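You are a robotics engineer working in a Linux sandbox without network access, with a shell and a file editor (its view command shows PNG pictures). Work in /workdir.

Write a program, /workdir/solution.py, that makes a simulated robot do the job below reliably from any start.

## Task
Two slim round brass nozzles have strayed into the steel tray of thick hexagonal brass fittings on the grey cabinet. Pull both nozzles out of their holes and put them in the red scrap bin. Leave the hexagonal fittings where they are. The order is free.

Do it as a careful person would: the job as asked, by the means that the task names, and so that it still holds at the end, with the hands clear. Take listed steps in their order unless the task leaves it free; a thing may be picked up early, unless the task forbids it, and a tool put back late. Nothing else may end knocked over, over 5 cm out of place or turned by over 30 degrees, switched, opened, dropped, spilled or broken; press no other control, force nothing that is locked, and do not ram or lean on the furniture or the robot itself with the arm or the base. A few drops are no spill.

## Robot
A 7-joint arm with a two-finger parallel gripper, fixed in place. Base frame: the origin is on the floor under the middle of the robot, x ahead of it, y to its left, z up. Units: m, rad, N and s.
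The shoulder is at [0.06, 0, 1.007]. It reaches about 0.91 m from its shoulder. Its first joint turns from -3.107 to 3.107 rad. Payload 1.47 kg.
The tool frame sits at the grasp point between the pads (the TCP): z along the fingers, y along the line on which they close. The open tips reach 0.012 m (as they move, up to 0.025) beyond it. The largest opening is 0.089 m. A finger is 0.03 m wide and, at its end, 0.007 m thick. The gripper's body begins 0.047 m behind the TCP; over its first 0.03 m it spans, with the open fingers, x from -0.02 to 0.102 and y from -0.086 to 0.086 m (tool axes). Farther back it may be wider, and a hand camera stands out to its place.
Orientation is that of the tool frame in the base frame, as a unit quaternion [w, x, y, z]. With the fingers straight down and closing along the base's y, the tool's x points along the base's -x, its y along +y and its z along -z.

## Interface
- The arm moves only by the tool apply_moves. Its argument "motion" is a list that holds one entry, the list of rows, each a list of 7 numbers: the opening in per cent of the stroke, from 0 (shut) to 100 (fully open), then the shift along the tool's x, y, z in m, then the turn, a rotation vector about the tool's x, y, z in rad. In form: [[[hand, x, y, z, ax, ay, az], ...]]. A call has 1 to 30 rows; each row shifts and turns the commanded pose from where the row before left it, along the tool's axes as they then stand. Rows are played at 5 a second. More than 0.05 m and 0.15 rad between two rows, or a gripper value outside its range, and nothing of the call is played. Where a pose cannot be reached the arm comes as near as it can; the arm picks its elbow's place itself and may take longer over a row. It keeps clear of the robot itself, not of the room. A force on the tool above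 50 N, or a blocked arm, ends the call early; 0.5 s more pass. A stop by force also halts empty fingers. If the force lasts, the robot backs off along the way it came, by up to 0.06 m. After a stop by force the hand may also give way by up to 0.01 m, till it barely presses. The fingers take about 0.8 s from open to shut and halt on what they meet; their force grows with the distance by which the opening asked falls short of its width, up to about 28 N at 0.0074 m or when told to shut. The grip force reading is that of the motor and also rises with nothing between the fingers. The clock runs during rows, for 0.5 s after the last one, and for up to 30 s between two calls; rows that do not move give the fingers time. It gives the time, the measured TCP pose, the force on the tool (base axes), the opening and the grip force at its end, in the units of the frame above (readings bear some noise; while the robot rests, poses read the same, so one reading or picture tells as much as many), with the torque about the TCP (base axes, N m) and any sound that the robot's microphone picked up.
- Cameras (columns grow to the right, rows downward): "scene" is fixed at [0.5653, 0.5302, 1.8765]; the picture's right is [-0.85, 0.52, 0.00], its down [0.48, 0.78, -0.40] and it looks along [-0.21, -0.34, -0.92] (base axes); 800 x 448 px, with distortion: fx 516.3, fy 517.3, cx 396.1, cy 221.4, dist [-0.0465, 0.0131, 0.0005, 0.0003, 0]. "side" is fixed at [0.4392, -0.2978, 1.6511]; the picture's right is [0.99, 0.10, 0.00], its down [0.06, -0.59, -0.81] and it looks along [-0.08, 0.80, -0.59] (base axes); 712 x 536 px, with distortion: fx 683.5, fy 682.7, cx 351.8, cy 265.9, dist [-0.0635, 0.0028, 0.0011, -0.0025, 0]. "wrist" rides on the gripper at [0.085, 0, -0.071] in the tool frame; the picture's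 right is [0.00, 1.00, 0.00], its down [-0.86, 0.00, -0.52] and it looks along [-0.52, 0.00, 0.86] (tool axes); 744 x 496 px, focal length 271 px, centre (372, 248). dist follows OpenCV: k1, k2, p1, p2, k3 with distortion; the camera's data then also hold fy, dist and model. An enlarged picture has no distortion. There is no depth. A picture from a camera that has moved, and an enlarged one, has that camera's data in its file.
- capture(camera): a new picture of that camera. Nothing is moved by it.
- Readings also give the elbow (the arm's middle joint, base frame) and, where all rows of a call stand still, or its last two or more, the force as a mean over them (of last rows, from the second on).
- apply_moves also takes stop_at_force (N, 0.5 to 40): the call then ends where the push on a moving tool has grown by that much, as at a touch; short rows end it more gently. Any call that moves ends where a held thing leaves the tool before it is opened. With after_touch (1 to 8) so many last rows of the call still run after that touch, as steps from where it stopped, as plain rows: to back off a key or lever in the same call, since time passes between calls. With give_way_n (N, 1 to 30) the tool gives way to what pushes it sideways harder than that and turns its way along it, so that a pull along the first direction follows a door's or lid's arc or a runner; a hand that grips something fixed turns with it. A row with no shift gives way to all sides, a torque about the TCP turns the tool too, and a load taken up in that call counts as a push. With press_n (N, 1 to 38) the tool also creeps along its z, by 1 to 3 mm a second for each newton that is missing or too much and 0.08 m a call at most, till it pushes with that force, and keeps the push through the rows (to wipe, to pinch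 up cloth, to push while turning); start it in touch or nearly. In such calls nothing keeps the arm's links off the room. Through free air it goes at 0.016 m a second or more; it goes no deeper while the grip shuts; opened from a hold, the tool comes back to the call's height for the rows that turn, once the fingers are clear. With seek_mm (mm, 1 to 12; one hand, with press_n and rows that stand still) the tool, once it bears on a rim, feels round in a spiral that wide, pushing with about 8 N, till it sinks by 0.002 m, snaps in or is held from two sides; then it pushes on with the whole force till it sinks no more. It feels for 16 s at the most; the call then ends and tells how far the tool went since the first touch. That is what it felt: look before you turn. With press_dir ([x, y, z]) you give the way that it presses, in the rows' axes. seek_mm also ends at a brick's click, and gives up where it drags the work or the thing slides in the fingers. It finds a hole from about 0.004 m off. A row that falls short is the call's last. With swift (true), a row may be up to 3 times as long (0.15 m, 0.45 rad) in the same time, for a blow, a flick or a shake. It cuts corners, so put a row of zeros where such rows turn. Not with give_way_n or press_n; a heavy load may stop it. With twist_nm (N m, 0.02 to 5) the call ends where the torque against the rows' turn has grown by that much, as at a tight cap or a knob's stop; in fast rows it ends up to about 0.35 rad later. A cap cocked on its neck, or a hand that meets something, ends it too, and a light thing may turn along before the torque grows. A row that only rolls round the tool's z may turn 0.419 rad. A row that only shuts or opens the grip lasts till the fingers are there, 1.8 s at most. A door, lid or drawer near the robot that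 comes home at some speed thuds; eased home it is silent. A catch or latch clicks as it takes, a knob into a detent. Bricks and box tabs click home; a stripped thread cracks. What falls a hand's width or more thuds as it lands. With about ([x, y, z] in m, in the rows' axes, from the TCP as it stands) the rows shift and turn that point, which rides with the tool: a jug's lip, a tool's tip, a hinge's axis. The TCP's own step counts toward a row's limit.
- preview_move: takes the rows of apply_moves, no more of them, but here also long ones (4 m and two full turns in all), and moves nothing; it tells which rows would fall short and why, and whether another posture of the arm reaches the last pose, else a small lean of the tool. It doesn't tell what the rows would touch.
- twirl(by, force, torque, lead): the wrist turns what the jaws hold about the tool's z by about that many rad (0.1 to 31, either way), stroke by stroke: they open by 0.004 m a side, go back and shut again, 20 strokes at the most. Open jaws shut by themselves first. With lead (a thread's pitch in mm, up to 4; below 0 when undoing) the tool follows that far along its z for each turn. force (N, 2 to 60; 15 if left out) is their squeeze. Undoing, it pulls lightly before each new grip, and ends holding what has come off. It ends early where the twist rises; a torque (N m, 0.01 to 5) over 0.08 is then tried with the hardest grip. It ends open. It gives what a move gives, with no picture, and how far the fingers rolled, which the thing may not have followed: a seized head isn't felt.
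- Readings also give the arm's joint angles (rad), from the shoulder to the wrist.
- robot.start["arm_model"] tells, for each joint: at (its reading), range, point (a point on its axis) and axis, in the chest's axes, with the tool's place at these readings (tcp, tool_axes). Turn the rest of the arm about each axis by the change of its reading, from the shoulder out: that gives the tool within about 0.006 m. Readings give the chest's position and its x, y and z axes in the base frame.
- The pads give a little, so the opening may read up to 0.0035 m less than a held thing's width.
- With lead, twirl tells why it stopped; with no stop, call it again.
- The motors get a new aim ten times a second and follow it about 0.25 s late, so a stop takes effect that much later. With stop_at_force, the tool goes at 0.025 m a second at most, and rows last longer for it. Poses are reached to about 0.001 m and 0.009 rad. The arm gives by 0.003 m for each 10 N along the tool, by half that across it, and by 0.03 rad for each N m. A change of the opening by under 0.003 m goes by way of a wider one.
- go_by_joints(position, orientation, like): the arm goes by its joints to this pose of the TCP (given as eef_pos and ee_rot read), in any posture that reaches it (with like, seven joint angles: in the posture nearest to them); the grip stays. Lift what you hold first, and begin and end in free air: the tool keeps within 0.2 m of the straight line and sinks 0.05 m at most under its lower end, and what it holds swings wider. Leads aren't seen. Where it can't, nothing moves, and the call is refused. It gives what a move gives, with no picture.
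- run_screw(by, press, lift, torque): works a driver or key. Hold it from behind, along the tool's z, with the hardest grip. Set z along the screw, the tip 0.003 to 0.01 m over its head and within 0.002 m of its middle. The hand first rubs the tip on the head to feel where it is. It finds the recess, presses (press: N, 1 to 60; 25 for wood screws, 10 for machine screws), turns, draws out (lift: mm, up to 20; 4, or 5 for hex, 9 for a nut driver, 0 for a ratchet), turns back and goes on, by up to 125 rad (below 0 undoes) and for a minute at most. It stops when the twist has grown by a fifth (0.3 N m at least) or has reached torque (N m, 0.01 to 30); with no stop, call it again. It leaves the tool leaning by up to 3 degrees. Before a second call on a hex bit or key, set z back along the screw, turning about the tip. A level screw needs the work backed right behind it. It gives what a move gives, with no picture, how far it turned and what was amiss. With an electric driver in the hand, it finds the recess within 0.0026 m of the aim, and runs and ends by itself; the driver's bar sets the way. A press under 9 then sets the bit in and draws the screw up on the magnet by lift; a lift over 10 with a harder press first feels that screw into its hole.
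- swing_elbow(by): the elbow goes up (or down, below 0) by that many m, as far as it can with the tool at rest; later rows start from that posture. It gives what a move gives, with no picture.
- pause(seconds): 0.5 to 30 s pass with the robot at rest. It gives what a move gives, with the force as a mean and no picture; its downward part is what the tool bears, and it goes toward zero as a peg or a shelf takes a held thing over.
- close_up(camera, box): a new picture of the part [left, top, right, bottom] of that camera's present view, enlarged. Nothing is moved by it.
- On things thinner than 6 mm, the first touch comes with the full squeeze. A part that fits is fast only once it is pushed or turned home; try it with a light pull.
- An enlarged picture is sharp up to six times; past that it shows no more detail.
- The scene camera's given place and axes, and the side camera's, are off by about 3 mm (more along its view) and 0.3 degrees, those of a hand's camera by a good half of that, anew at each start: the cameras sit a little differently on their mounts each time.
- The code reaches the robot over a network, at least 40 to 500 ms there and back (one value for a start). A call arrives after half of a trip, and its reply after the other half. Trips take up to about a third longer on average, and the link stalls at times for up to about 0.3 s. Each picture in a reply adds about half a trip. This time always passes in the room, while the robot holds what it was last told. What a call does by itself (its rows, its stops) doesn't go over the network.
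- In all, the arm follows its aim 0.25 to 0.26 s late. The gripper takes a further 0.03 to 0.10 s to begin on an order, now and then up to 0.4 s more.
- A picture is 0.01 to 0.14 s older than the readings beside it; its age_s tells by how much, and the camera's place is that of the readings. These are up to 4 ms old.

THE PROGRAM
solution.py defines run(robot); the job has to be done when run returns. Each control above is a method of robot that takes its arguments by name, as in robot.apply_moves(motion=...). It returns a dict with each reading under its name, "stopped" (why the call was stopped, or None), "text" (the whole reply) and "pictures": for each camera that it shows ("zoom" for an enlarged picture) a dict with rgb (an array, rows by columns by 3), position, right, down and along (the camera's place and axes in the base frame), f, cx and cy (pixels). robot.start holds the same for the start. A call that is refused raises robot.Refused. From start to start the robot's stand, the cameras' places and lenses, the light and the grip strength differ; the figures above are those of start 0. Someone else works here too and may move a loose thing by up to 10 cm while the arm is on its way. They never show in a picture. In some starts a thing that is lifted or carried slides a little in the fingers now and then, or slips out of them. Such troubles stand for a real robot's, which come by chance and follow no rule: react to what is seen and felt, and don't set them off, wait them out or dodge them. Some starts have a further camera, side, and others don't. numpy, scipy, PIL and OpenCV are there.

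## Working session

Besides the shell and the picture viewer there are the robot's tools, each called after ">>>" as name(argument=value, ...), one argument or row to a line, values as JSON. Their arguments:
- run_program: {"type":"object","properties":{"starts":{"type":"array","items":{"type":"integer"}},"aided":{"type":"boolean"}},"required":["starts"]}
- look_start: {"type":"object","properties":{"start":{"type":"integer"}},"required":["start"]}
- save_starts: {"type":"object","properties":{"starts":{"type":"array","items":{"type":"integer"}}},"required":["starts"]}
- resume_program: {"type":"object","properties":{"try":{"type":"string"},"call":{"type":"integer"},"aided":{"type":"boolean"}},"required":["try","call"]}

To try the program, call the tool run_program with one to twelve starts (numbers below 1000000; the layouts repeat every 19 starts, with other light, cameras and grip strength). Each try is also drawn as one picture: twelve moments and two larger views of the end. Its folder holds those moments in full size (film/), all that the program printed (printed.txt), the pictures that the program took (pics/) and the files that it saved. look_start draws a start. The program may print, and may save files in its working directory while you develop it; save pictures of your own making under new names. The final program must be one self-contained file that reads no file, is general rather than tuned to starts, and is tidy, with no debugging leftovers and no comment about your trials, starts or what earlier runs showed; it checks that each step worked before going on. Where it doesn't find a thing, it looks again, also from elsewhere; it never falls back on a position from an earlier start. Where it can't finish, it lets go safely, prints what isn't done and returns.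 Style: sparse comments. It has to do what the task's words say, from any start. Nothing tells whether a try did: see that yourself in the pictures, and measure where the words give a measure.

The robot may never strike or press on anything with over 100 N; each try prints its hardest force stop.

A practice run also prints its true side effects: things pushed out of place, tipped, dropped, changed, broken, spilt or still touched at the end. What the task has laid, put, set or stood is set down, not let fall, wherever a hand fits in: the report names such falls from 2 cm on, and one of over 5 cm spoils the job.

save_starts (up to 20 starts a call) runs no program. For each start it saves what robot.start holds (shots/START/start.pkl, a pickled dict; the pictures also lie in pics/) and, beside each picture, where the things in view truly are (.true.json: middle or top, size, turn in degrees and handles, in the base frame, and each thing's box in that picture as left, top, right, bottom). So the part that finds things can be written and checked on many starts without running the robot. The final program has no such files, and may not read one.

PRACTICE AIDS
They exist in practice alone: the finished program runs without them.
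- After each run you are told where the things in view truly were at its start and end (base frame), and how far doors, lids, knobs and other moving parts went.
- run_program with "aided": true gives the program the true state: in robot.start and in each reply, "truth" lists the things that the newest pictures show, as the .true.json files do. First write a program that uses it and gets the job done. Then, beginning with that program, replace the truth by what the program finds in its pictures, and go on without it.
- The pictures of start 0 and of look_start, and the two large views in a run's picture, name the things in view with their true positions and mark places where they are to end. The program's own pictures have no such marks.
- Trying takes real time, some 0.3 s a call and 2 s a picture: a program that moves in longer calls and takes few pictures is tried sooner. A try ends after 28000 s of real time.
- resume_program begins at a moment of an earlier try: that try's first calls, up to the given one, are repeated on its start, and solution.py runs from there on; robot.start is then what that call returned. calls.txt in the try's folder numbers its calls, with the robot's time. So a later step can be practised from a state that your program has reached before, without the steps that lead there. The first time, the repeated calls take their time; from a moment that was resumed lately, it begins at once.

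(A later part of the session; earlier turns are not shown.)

View /workdir/pics/all_scene.png

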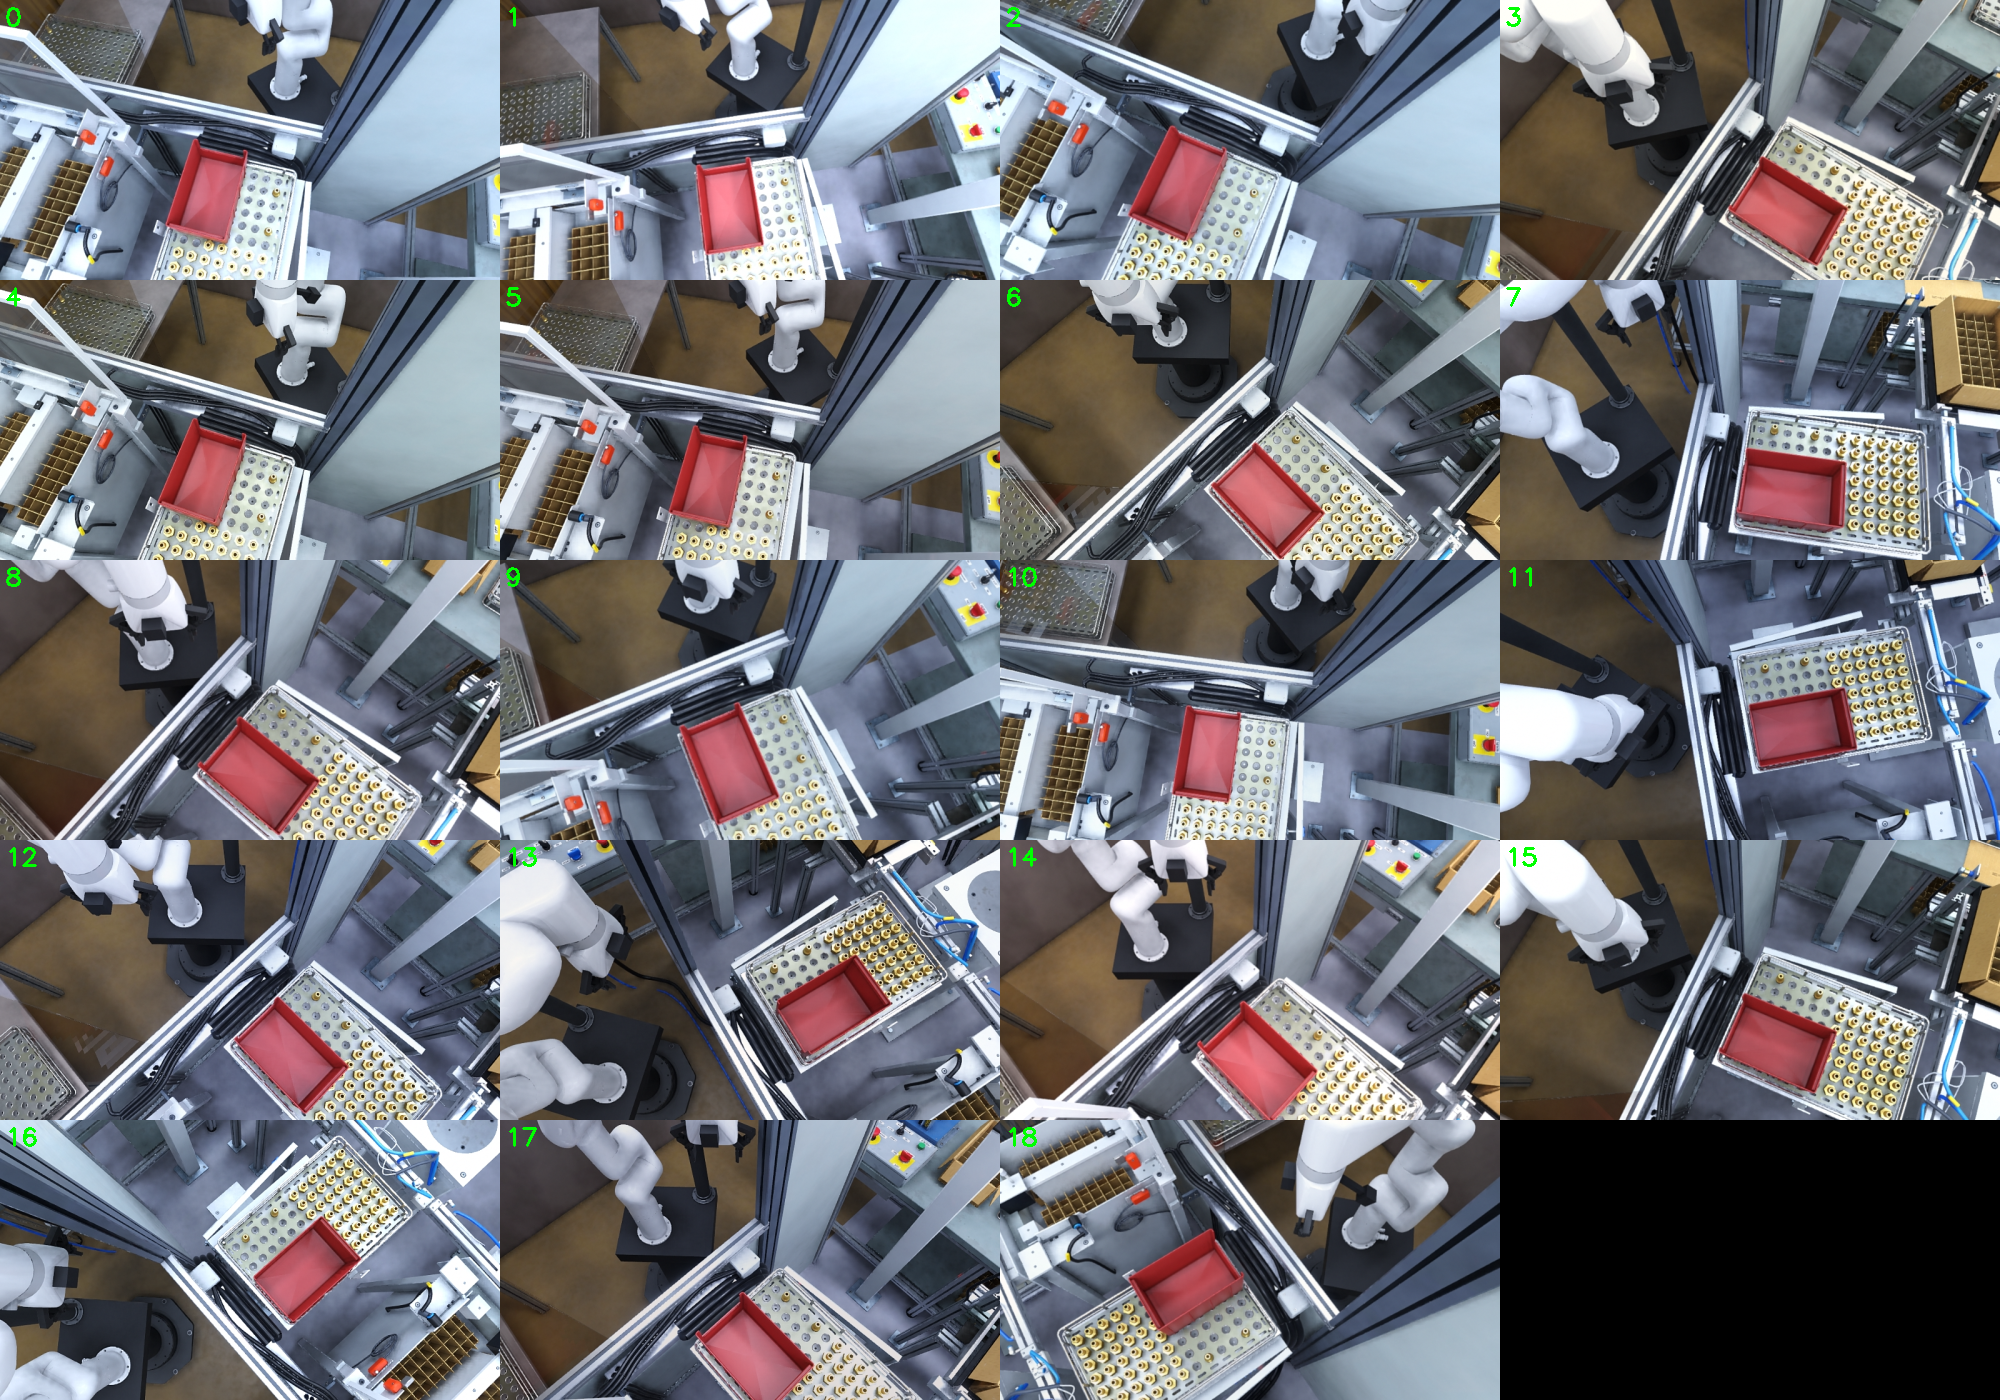

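View /workdir/pics/all_wrist.png

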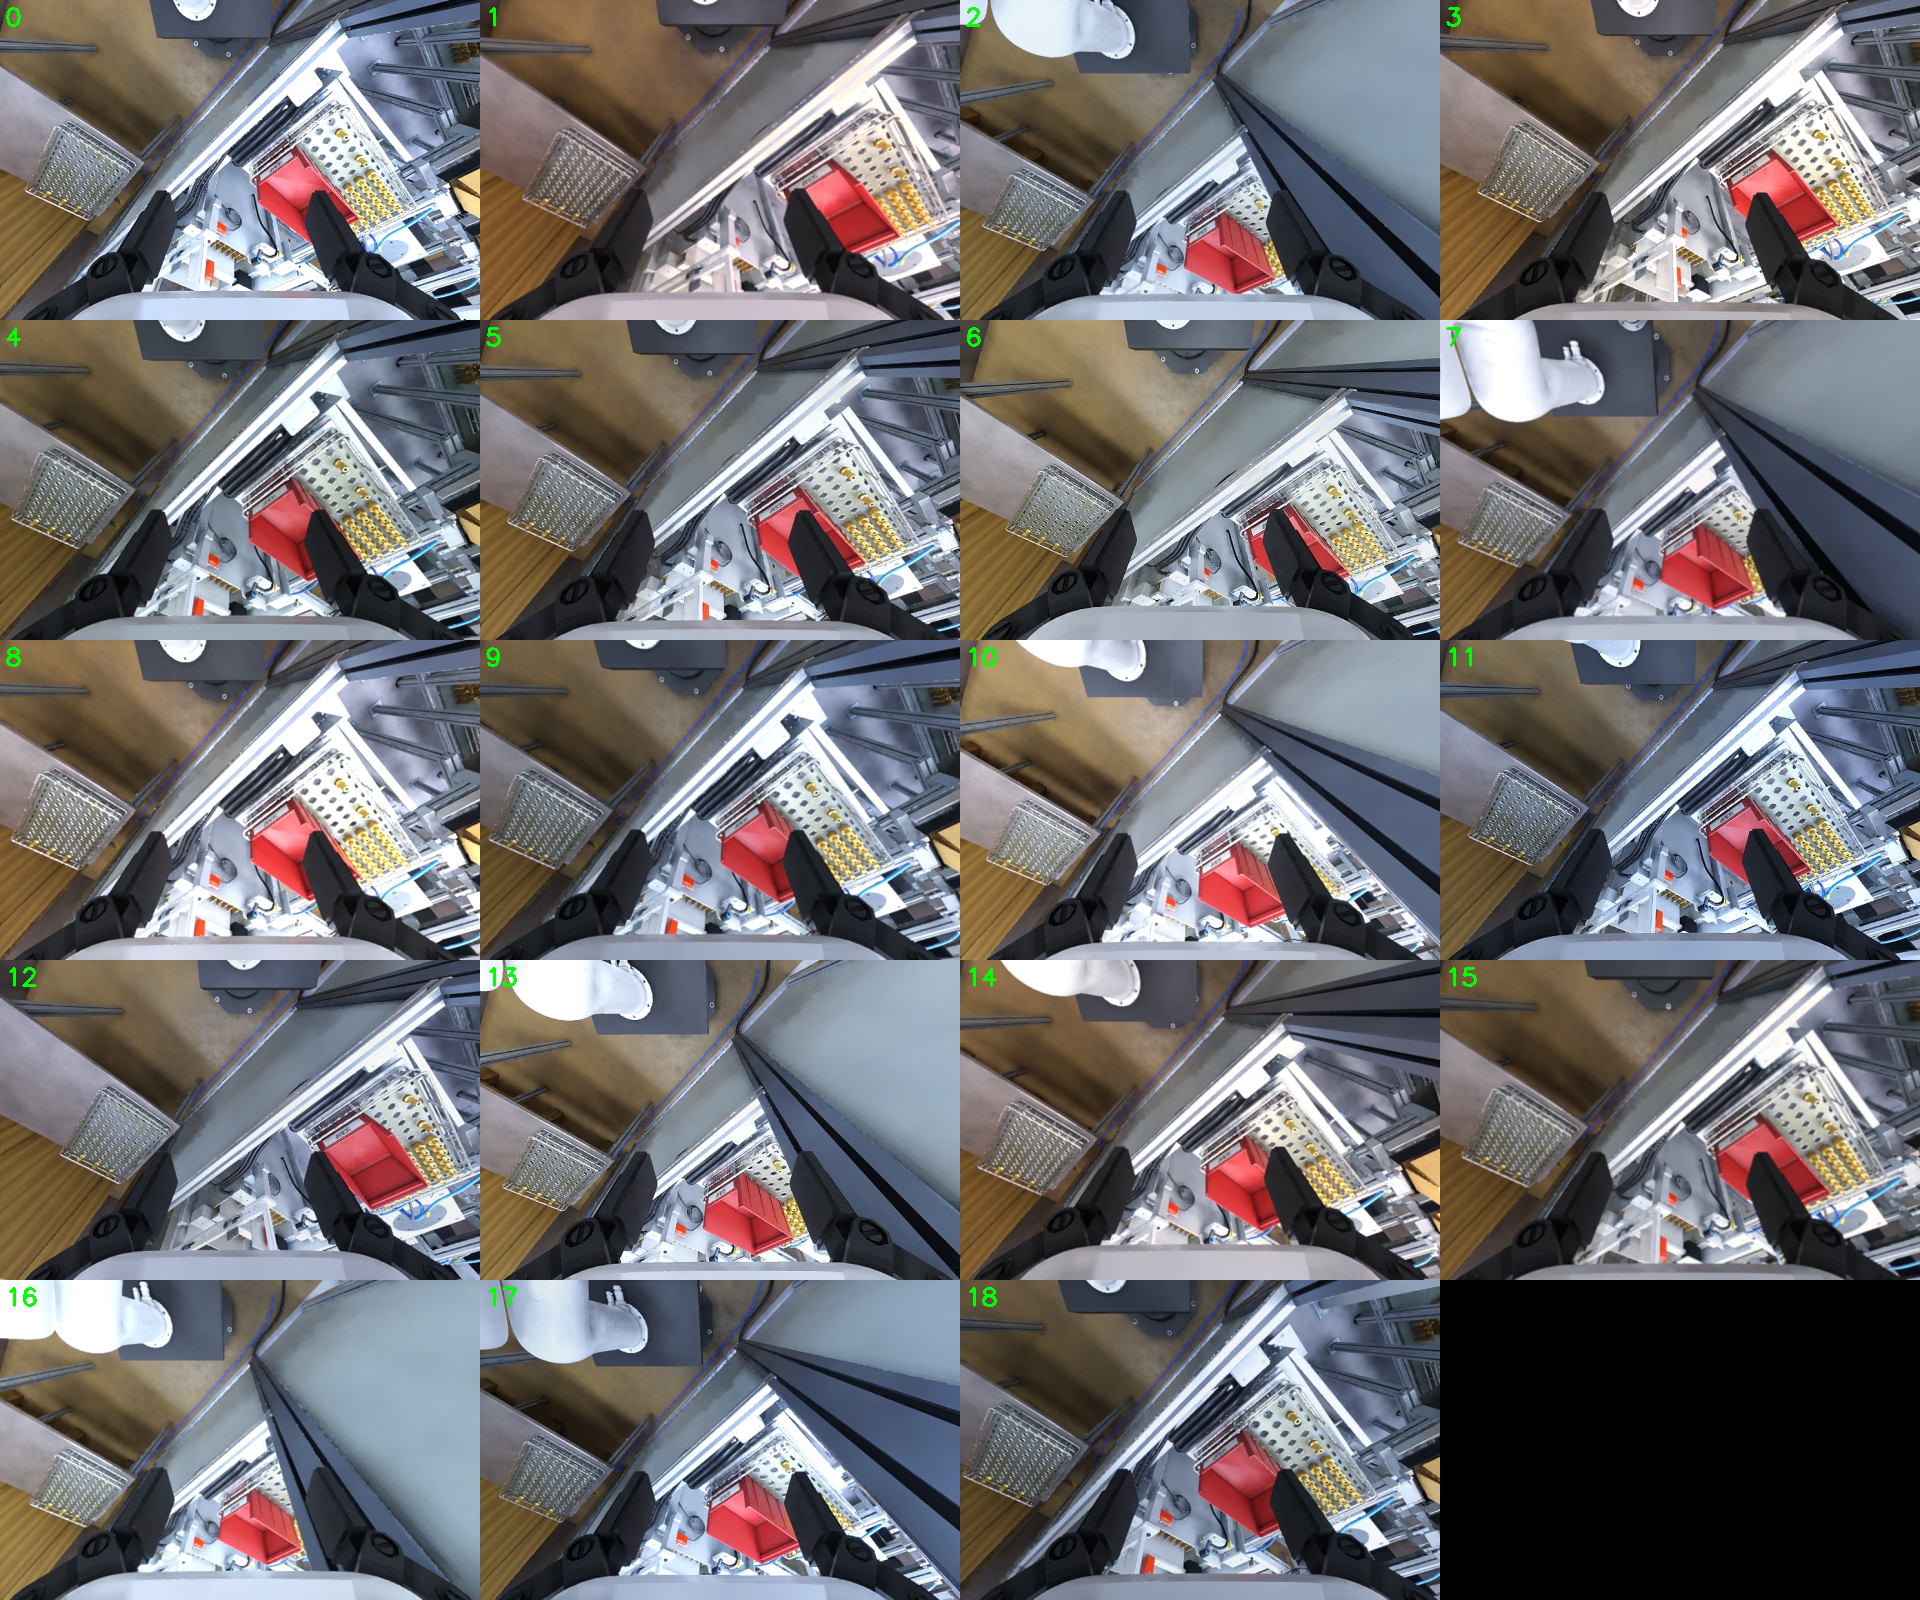

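View /workdir/pics/all_side.png

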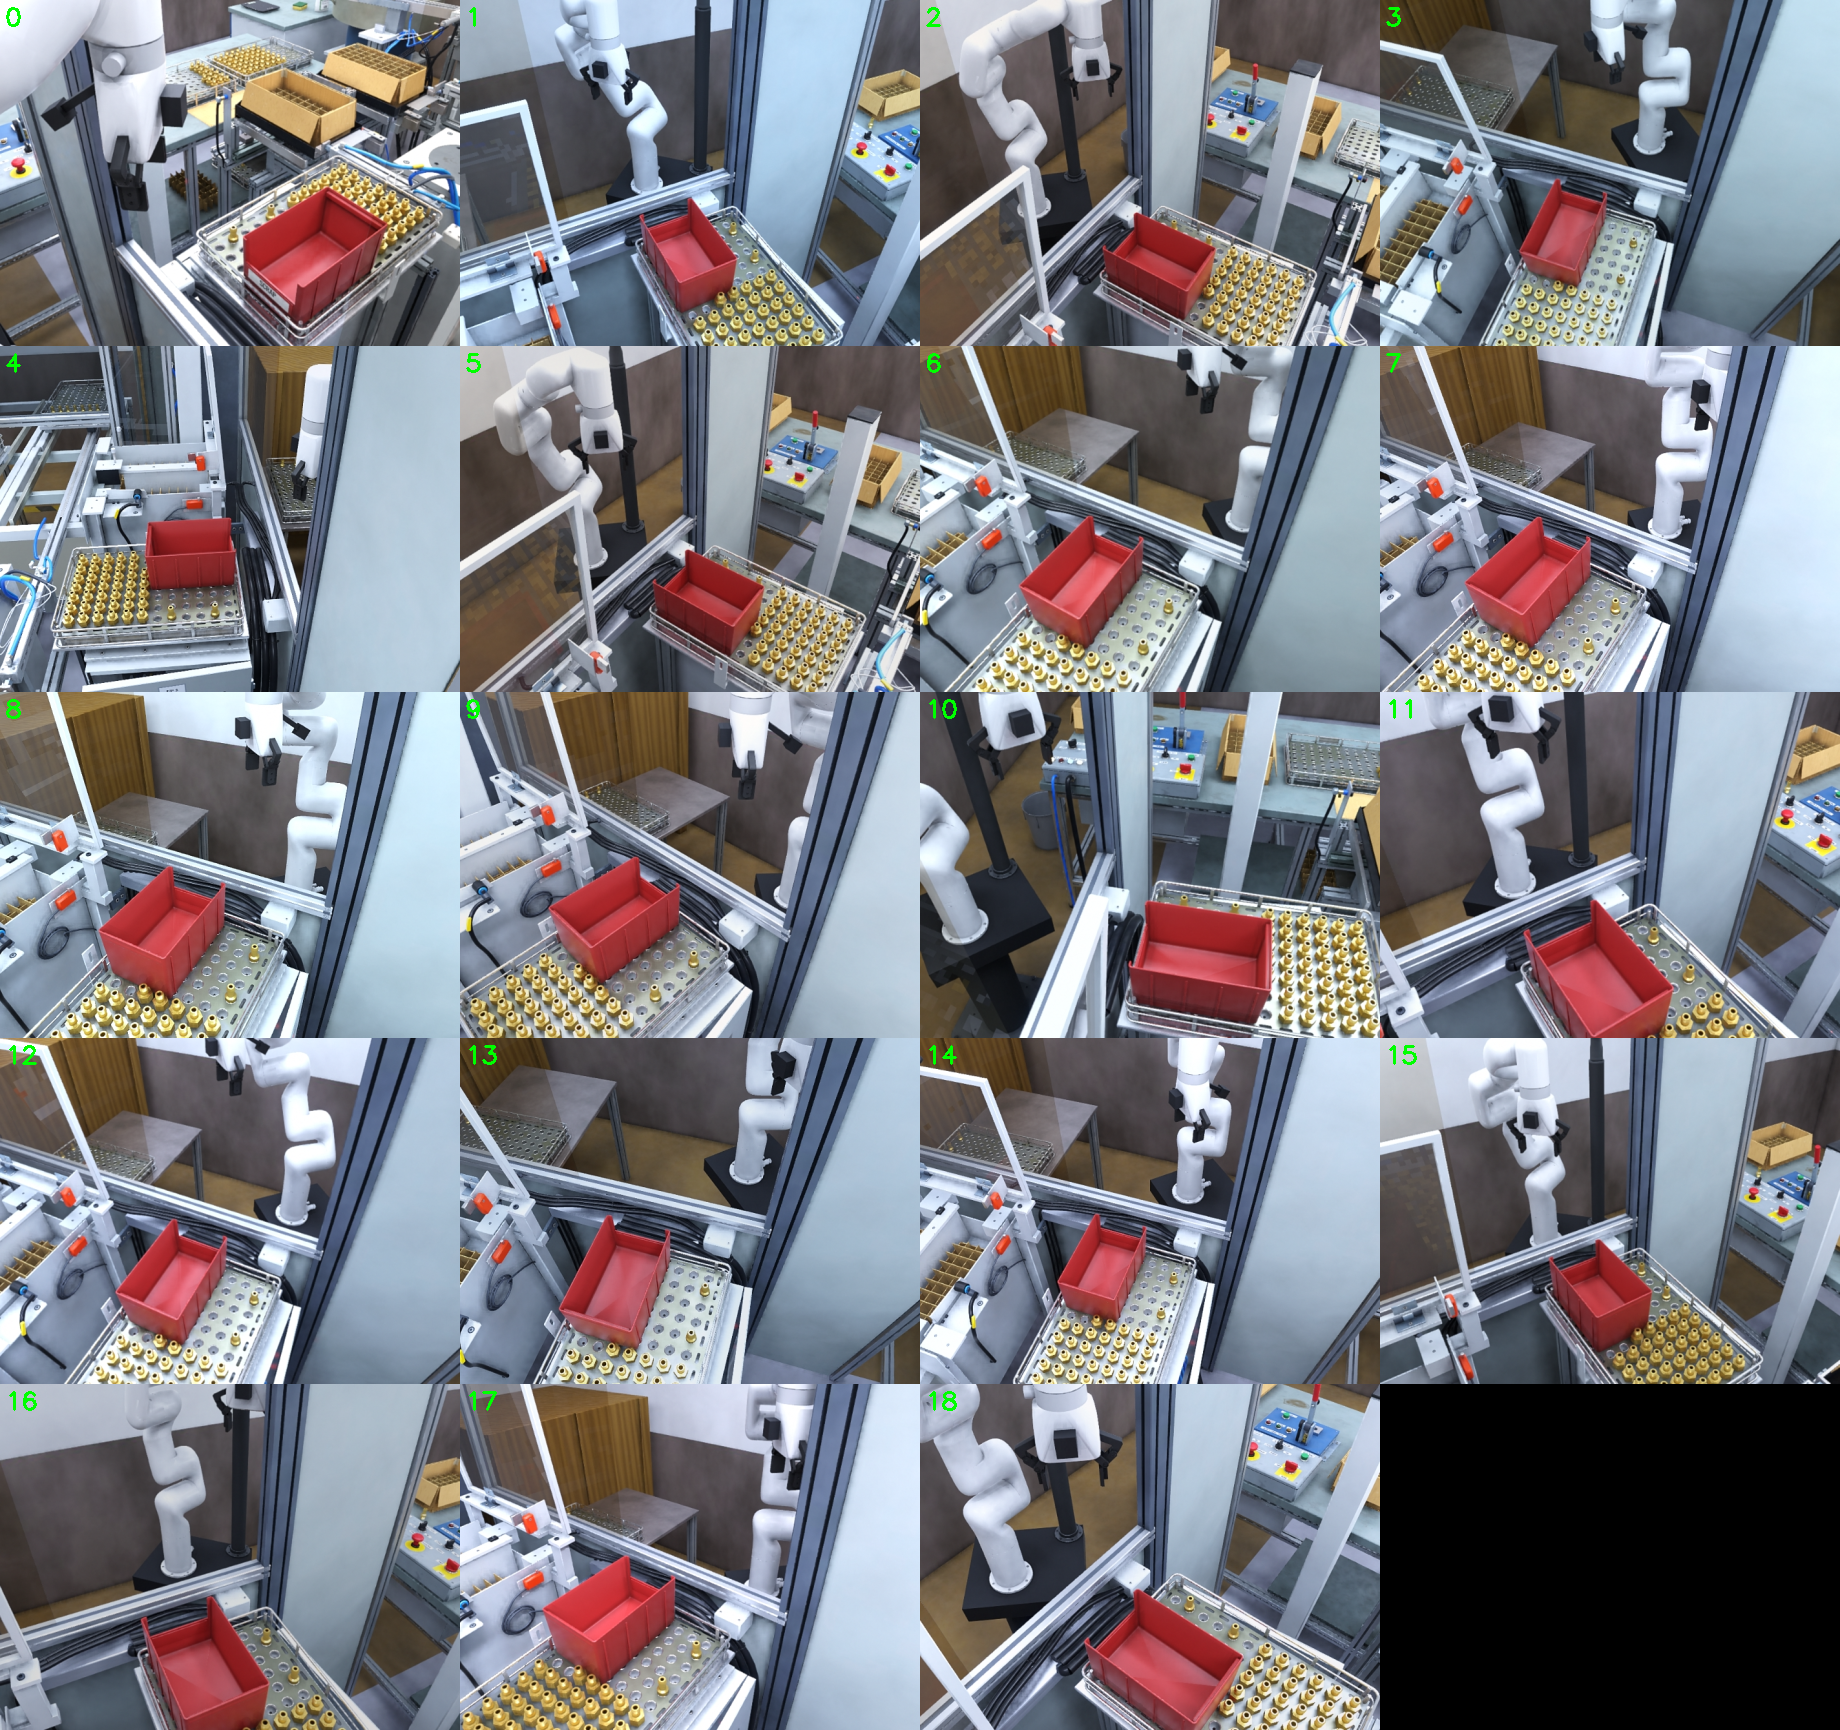

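```bash
cd /workdir; python3 -c "
import pickle,numpy as np,cv2
for i,c in ((2,'side'),(4,'side'),(10,'side'),(5,'side'),(11,'scene'),(18,'side')):
    s=pickle.load(open(f'shots/{i}/start.pkl','rb'))
    im=cv2.resize(s['pictures'][c]['rgb'][:,:,::-1],None,fx=2,fy=2,interpolation=cv2.INTER_CUBIC)
    cv2.imwrite(f'pics/big_{i}_{c}.png',im)
"
```

```text
(no output)
```

View /workdir/pics/big_2_side.png

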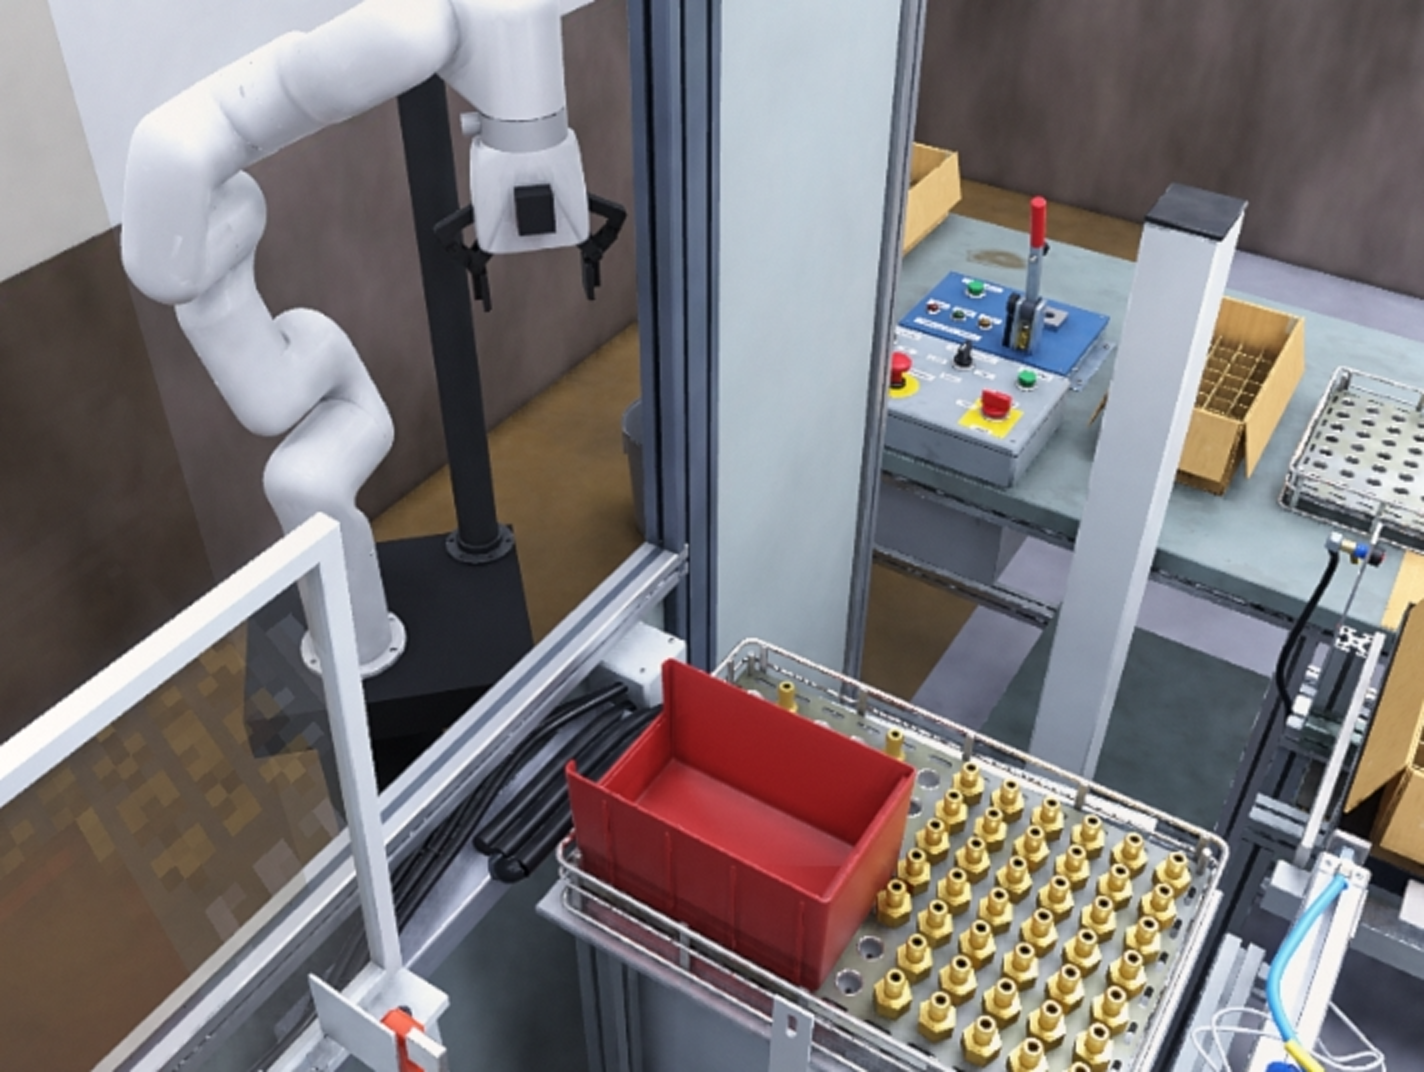

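View /workdir/pics/big_4_side.png

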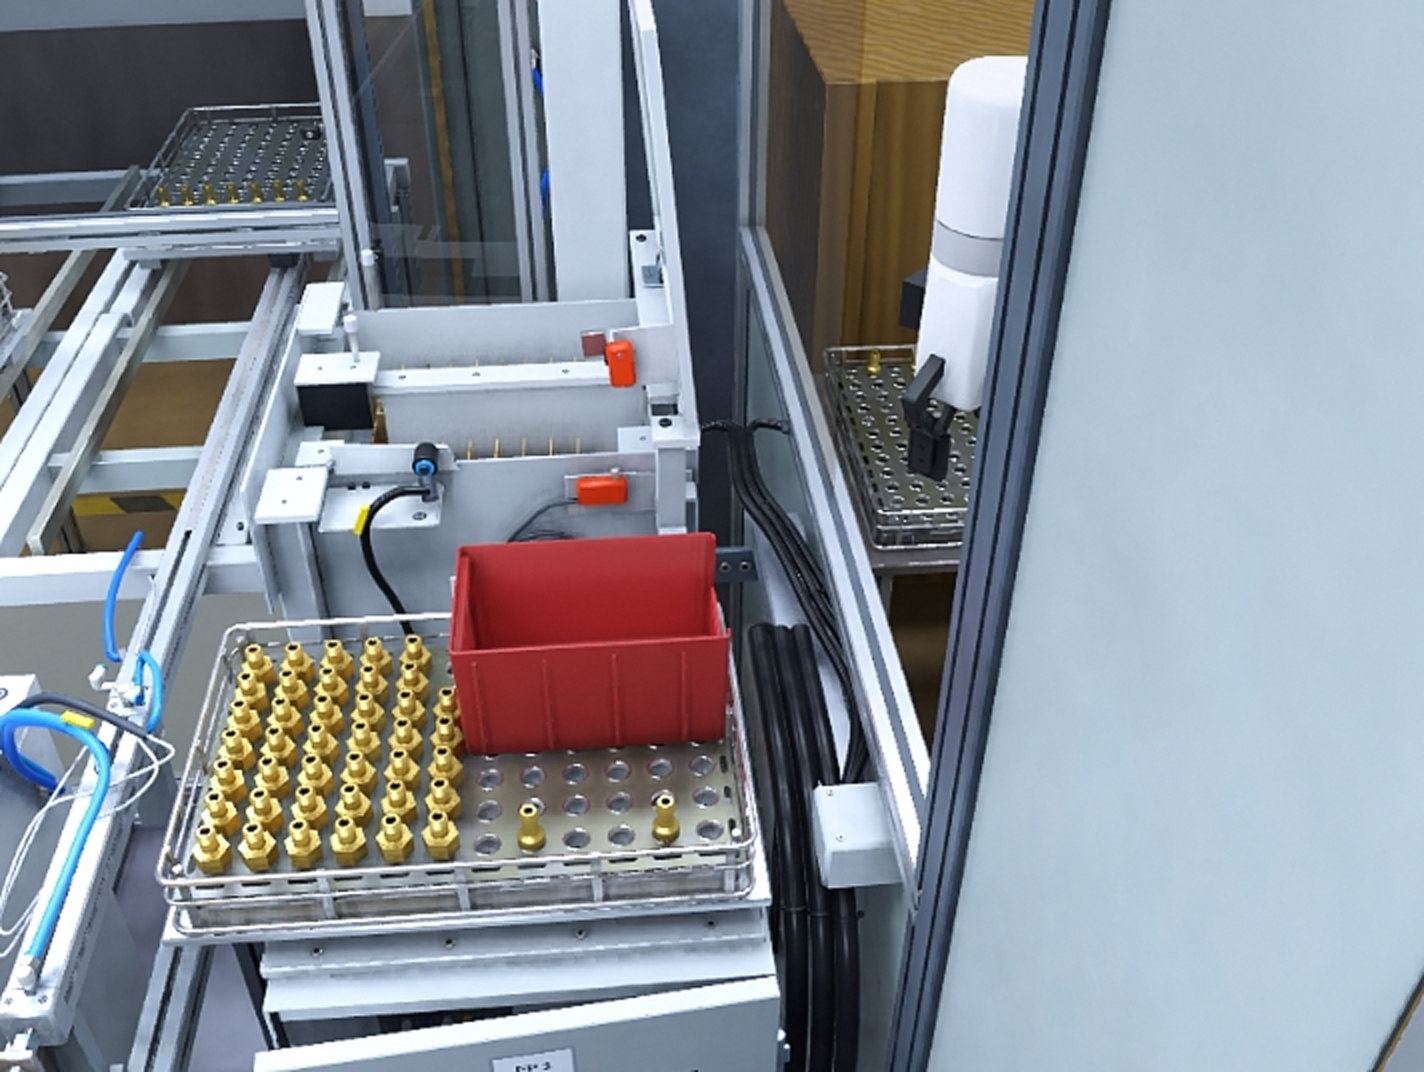

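View /workdir/pics/big_11_scene.png

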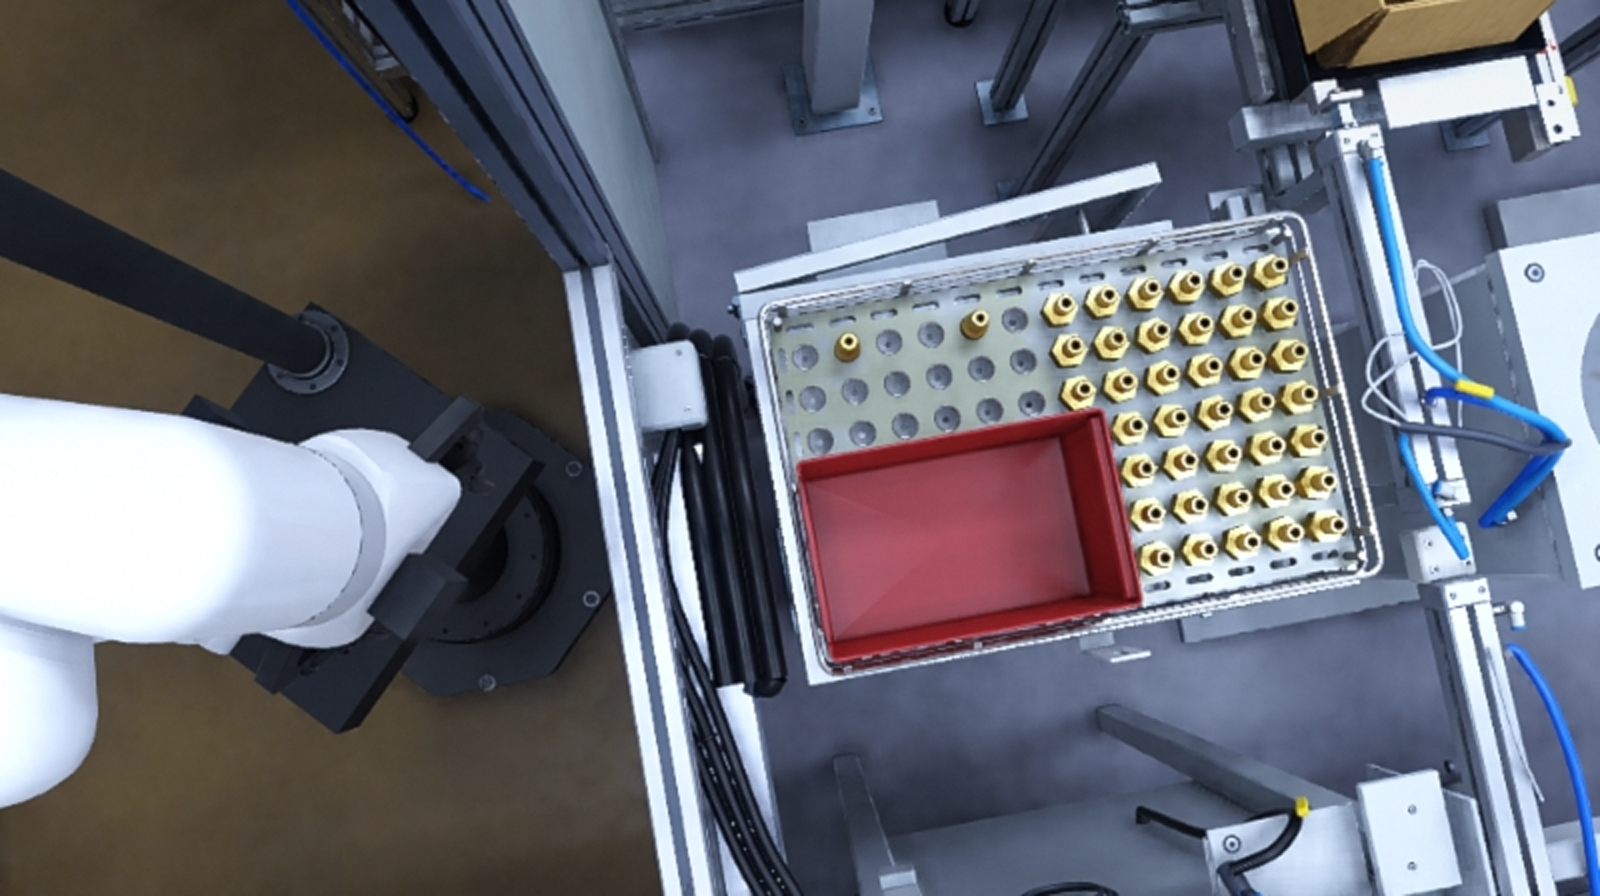

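```bash
cd /workdir; mkdir -p dev; cat > dev/lib.py <<'E'
import pickle,json,numpy as np,cv2
def load(i): return pickle.load(open(f'/workdir/shots/{i}/start.pkl','rb'))
def truth(i): return json.load(open(f'/workdir/shots/{i}/pics/000_scene.true.json'))['things']
def origin(i):
    n=[t['centre'] for t in truth(i) if 'nozzle' in t['name']]
    n=min(n,key=lambda c:c[0]+c[1]); return np.array([n[0],n[1],0])
S=np.sqrt(.5); RT=np.array([[S,-S,0],[S,S,0],[0,0,1]])
def KD(p):
    return np.array([[p['f'],0,p['cx']],[0,p.get('fy',p['f']),p['cy']],[0,0,1]]),np.array(p.get('dist',np.zeros(5)),float)
def RR(p): return np.array([p['right'],p['down'],p['along']],float)
def ray(p,px):
    K,D=KD(p); n=cv2.undistortPoints(np.array([[px]],float),K,D)[0,0]
    d=RR(p).T@np.array([n[0],n[1],1]); return d/np.linalg.norm(d)
def proj(p,X):
    K,D=KD(p); X=np.asarray(X,float).reshape(-1,3)
    c=(X-np.array(p['position']))@RR(p).T
    return cv2.projectPoints(c,np.zeros(3),np.zeros(3),K,D)[0].reshape(-1,2)
def tri(obs):
    A=np.zeros((3,3));b=np.zeros(3);L=[]
    for i,c,px in obs:
        p=load(i)['pictures'][c]; o=RT.T@(p['position']-origin(i)); d=RT.T@ray(p,px)
        M=np.eye(3)-np.outer(d,d);A+=M;b+=M@o;L.append((M,o))
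    x=np.linalg.solve(A,b); return x.round(3),[round(float(np.linalg.norm(M@(x-o))),4) for M,o in L]
def onz(i,c,px,z):
    p=load(i)['pictures'][c]; o=RT.T@(p['position']-origin(i)); d=RT.T@ray(p,px)
    return (o+d*(z-o[2])/d[2]).round(3)
E
cd dev; python3 -c "
from lib import *
h=lambda x,y:(x/2,y/2)
print('rail end inner',tri([(2,'side',h(688,556)),(11,'scene',h(612,265)),(4,'side',h(917,872))]))
print('rail end outer',tri([(2,'side',h(645,542)),(11,'scene',h(565,272))]))
print('bin fl',tri([(2,'side',h(668,660)),(11,'scene',h(797,462)),(4,'side',h(730,631))]))
print('bin fr',tri([(2,'side',h(571,762)),(11,'scene',h(832,660)),(4,'side',h(714,534))]))
print('bin bl',tri([(2,'side',h(914,768)),(11,'scene',h(1101,408)),(4,'side',h(451,652))]))
print('bin br',tri([(2,'side',h(828,903)),(11,'scene',h(1141,603)),(4,'side',h(459,547))]))
print('nozA top',tri([(2,'side',h(787,687)),(11,'scene',h(849,341)),(4,'side',h(667,799))]))
print('nozB top',tri([(2,'side',h(895,736)),(11,'scene',h(981,318)),(4,'side',h(529,809))]))
print('hex top',tri([(2,'side',h(970,768)),(11,'scene',h(1066,303)),(4,'side',h(438,817))]))
print('glass top',tri([(2,'side',h(322,514)),(4,'side',h(650,28))]))
print('tray corner',tri([(2,'side',h(748,640)),(11,'scene',h(764,308)),(4,'side',h(752,848))]))
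for px in [(805,356),(889,342),(931,335),(812,398),(820,441),(1014,320)]: print(onz(11,'scene',h(*px),0.966))
for i in range(19):
    s=load(i); print(i,(RT.T@(np.array(s['eef_pos'])-origin(i))).round(3),(RT.T@(np.array([.06,0,1.007])-origin(i))).round(3),(RT.T@(np.array(s['elbow'])-origin(i))).round(3))
"
python3 -c "
from lib import *
# top-down views in the tray frame
ims=[]
for i,z in ((11,0.966),(7,0.966),(11,1.0),(13,1.0)):
    p=load(i)['pictures']['scene']
    u,v=np.meshgrid(np.arange(-.35,.45,.001),np.arange(.25,-.45,-.001))
    X=np.stack([u,v,u*0+z],-1).reshape(-1,3)@RT.T+origin(i)
    m=proj(p,X).reshape(u.shape+(2,)).astype(np.float32)
    im=cv2.remap(p['rgb'][:,:,::-1],m[...,0],m[...,1],cv2.INTER_CUBIC)
    for k in range(50,800,100): cv2.line(im,(k,0),(k,700),(0,255,0),1)
    for k in range(50,800,100): cv2.line(im,(0,k),(800,k),(0,255,0),1)
    ims.append(im)
cv2.imwrite('../pics/top.png',np.vstack([np.hstack(ims[:2]),np.hstack(ims[2:])]))
"
```

```text
rail end inner (array([-0.18 ,  0.1  ,  1.014]), [0.0068, 0.0034, 0.0064])
rail end outer (array([-0.219,  0.096,  1.017]), [0.0016, 0.0016])
bin fl (array([-0.061, -0.099,  1.094]), [0.0013, 0.0017, 0.0019])
bin fr (array([-0.062, -0.24 ,  1.094]), [0.0032, 0.0041, 0.0025])
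bin bl (array([ 0.168, -0.098,  1.093]), [0.0008, 0.0018, 0.0015])
bin br (array([ 0.17 , -0.244,  1.091]), [0.0017, 0.0013, 0.0013])
nozA top (array([0.000e+00, 1.000e-03, 1.007e+00]), [0.0009, 0.0017, 0.0024])
nozB top (array([0.111, 0.   , 1.006]), [0.0006, 0.0018, 0.0022])
hex top (array([1.830e-01, 1.000e-03, 1.005e+00]), [0.001, 0.0022, 0.002])
glass top (array([-0.027, -0.443,  1.492]), [0.0017, 0.0017])
tray corner (array([-0.065,  0.045,  0.995]), [0.0026, 0.0038, 0.0022])
[-0.034  0.002  0.966]
[0.039 0.001 0.966]
[0.076 0.    0.966]
[-0.035 -0.035  0.966]
[-0.035 -0.072  0.966]
[0.149 0.001 0.966]
0 [-0.246 -0.122  1.327] [-0.501 -0.046  1.007] [-0.541 -0.081  1.3  ]
1 [-0.342 -0.201  1.282] [-0.552 -0.045  1.007] [-0.648 -0.146  1.269]
2 [-0.326  0.082  1.282] [-0.602  0.005  1.007] [-0.656 -0.009  1.302]
3 [-0.3   -0.182  1.308] [-0.552 -0.096  1.007] [-0.609 -0.144  1.294]
4 [-0.238 -0.098  1.282] [-0.501 -0.046  1.007] [-0.573 -0.075  1.296]
5 [-0.301 -0.132  1.282] [-0.552 -0.045  1.007] [-0.63  -0.104  1.289]
6 [-0.373 -0.122  1.282] [-0.602  0.005  1.007] [-0.691 -0.049  1.288]
7 [-0.297  0.065  1.282] [-0.552 -0.096  1.007] [-0.586 -0.118  1.303]
8 [-0.239 -0.103  1.282] [-0.501 -0.046  1.007] [-0.576 -0.082  1.293]
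9 [-0.231 -0.08   1.282] [-0.552 -0.045  1.007] [-0.573 -0.054  1.305]
10 [-0.324  0.027  1.282] [-0.602  0.005  1.007] [-0.664  0.002  1.3  ]
11 [-0.282 -0.127  1.308] [-0.552 -0.096  1.007] [-0.598 -0.105  1.303]
12 [-0.375 -0.236  1.315] [-0.552 -0.045  1.007] [-0.635 -0.151  1.274]
13 [-0.327  0.091  1.282] [-0.602  0.005  1.007] [-0.653 -0.011  1.301]
14 [-0.274 -0.054  1.282] [-0.552 -0.096  1.007] [-0.61  -0.106  1.298]
15 [-0.271 -0.155  1.282] [-0.552 -0.045  1.007] [-0.605 -0.114  1.291]
16 [-0.332  0.12   1.318] [-0.602  0.005  1.007] [-6.180e-01  1.000e-03  1.303e+00]
17 [-0.285  0.03   1.282] [-0.552 -0.096  1.007] [-0.597 -0.115  1.301]
18 [-0.204 -0.094  1.282] [-0.552 -0.096  1.007] [-0.554 -0.098  1.304]
```

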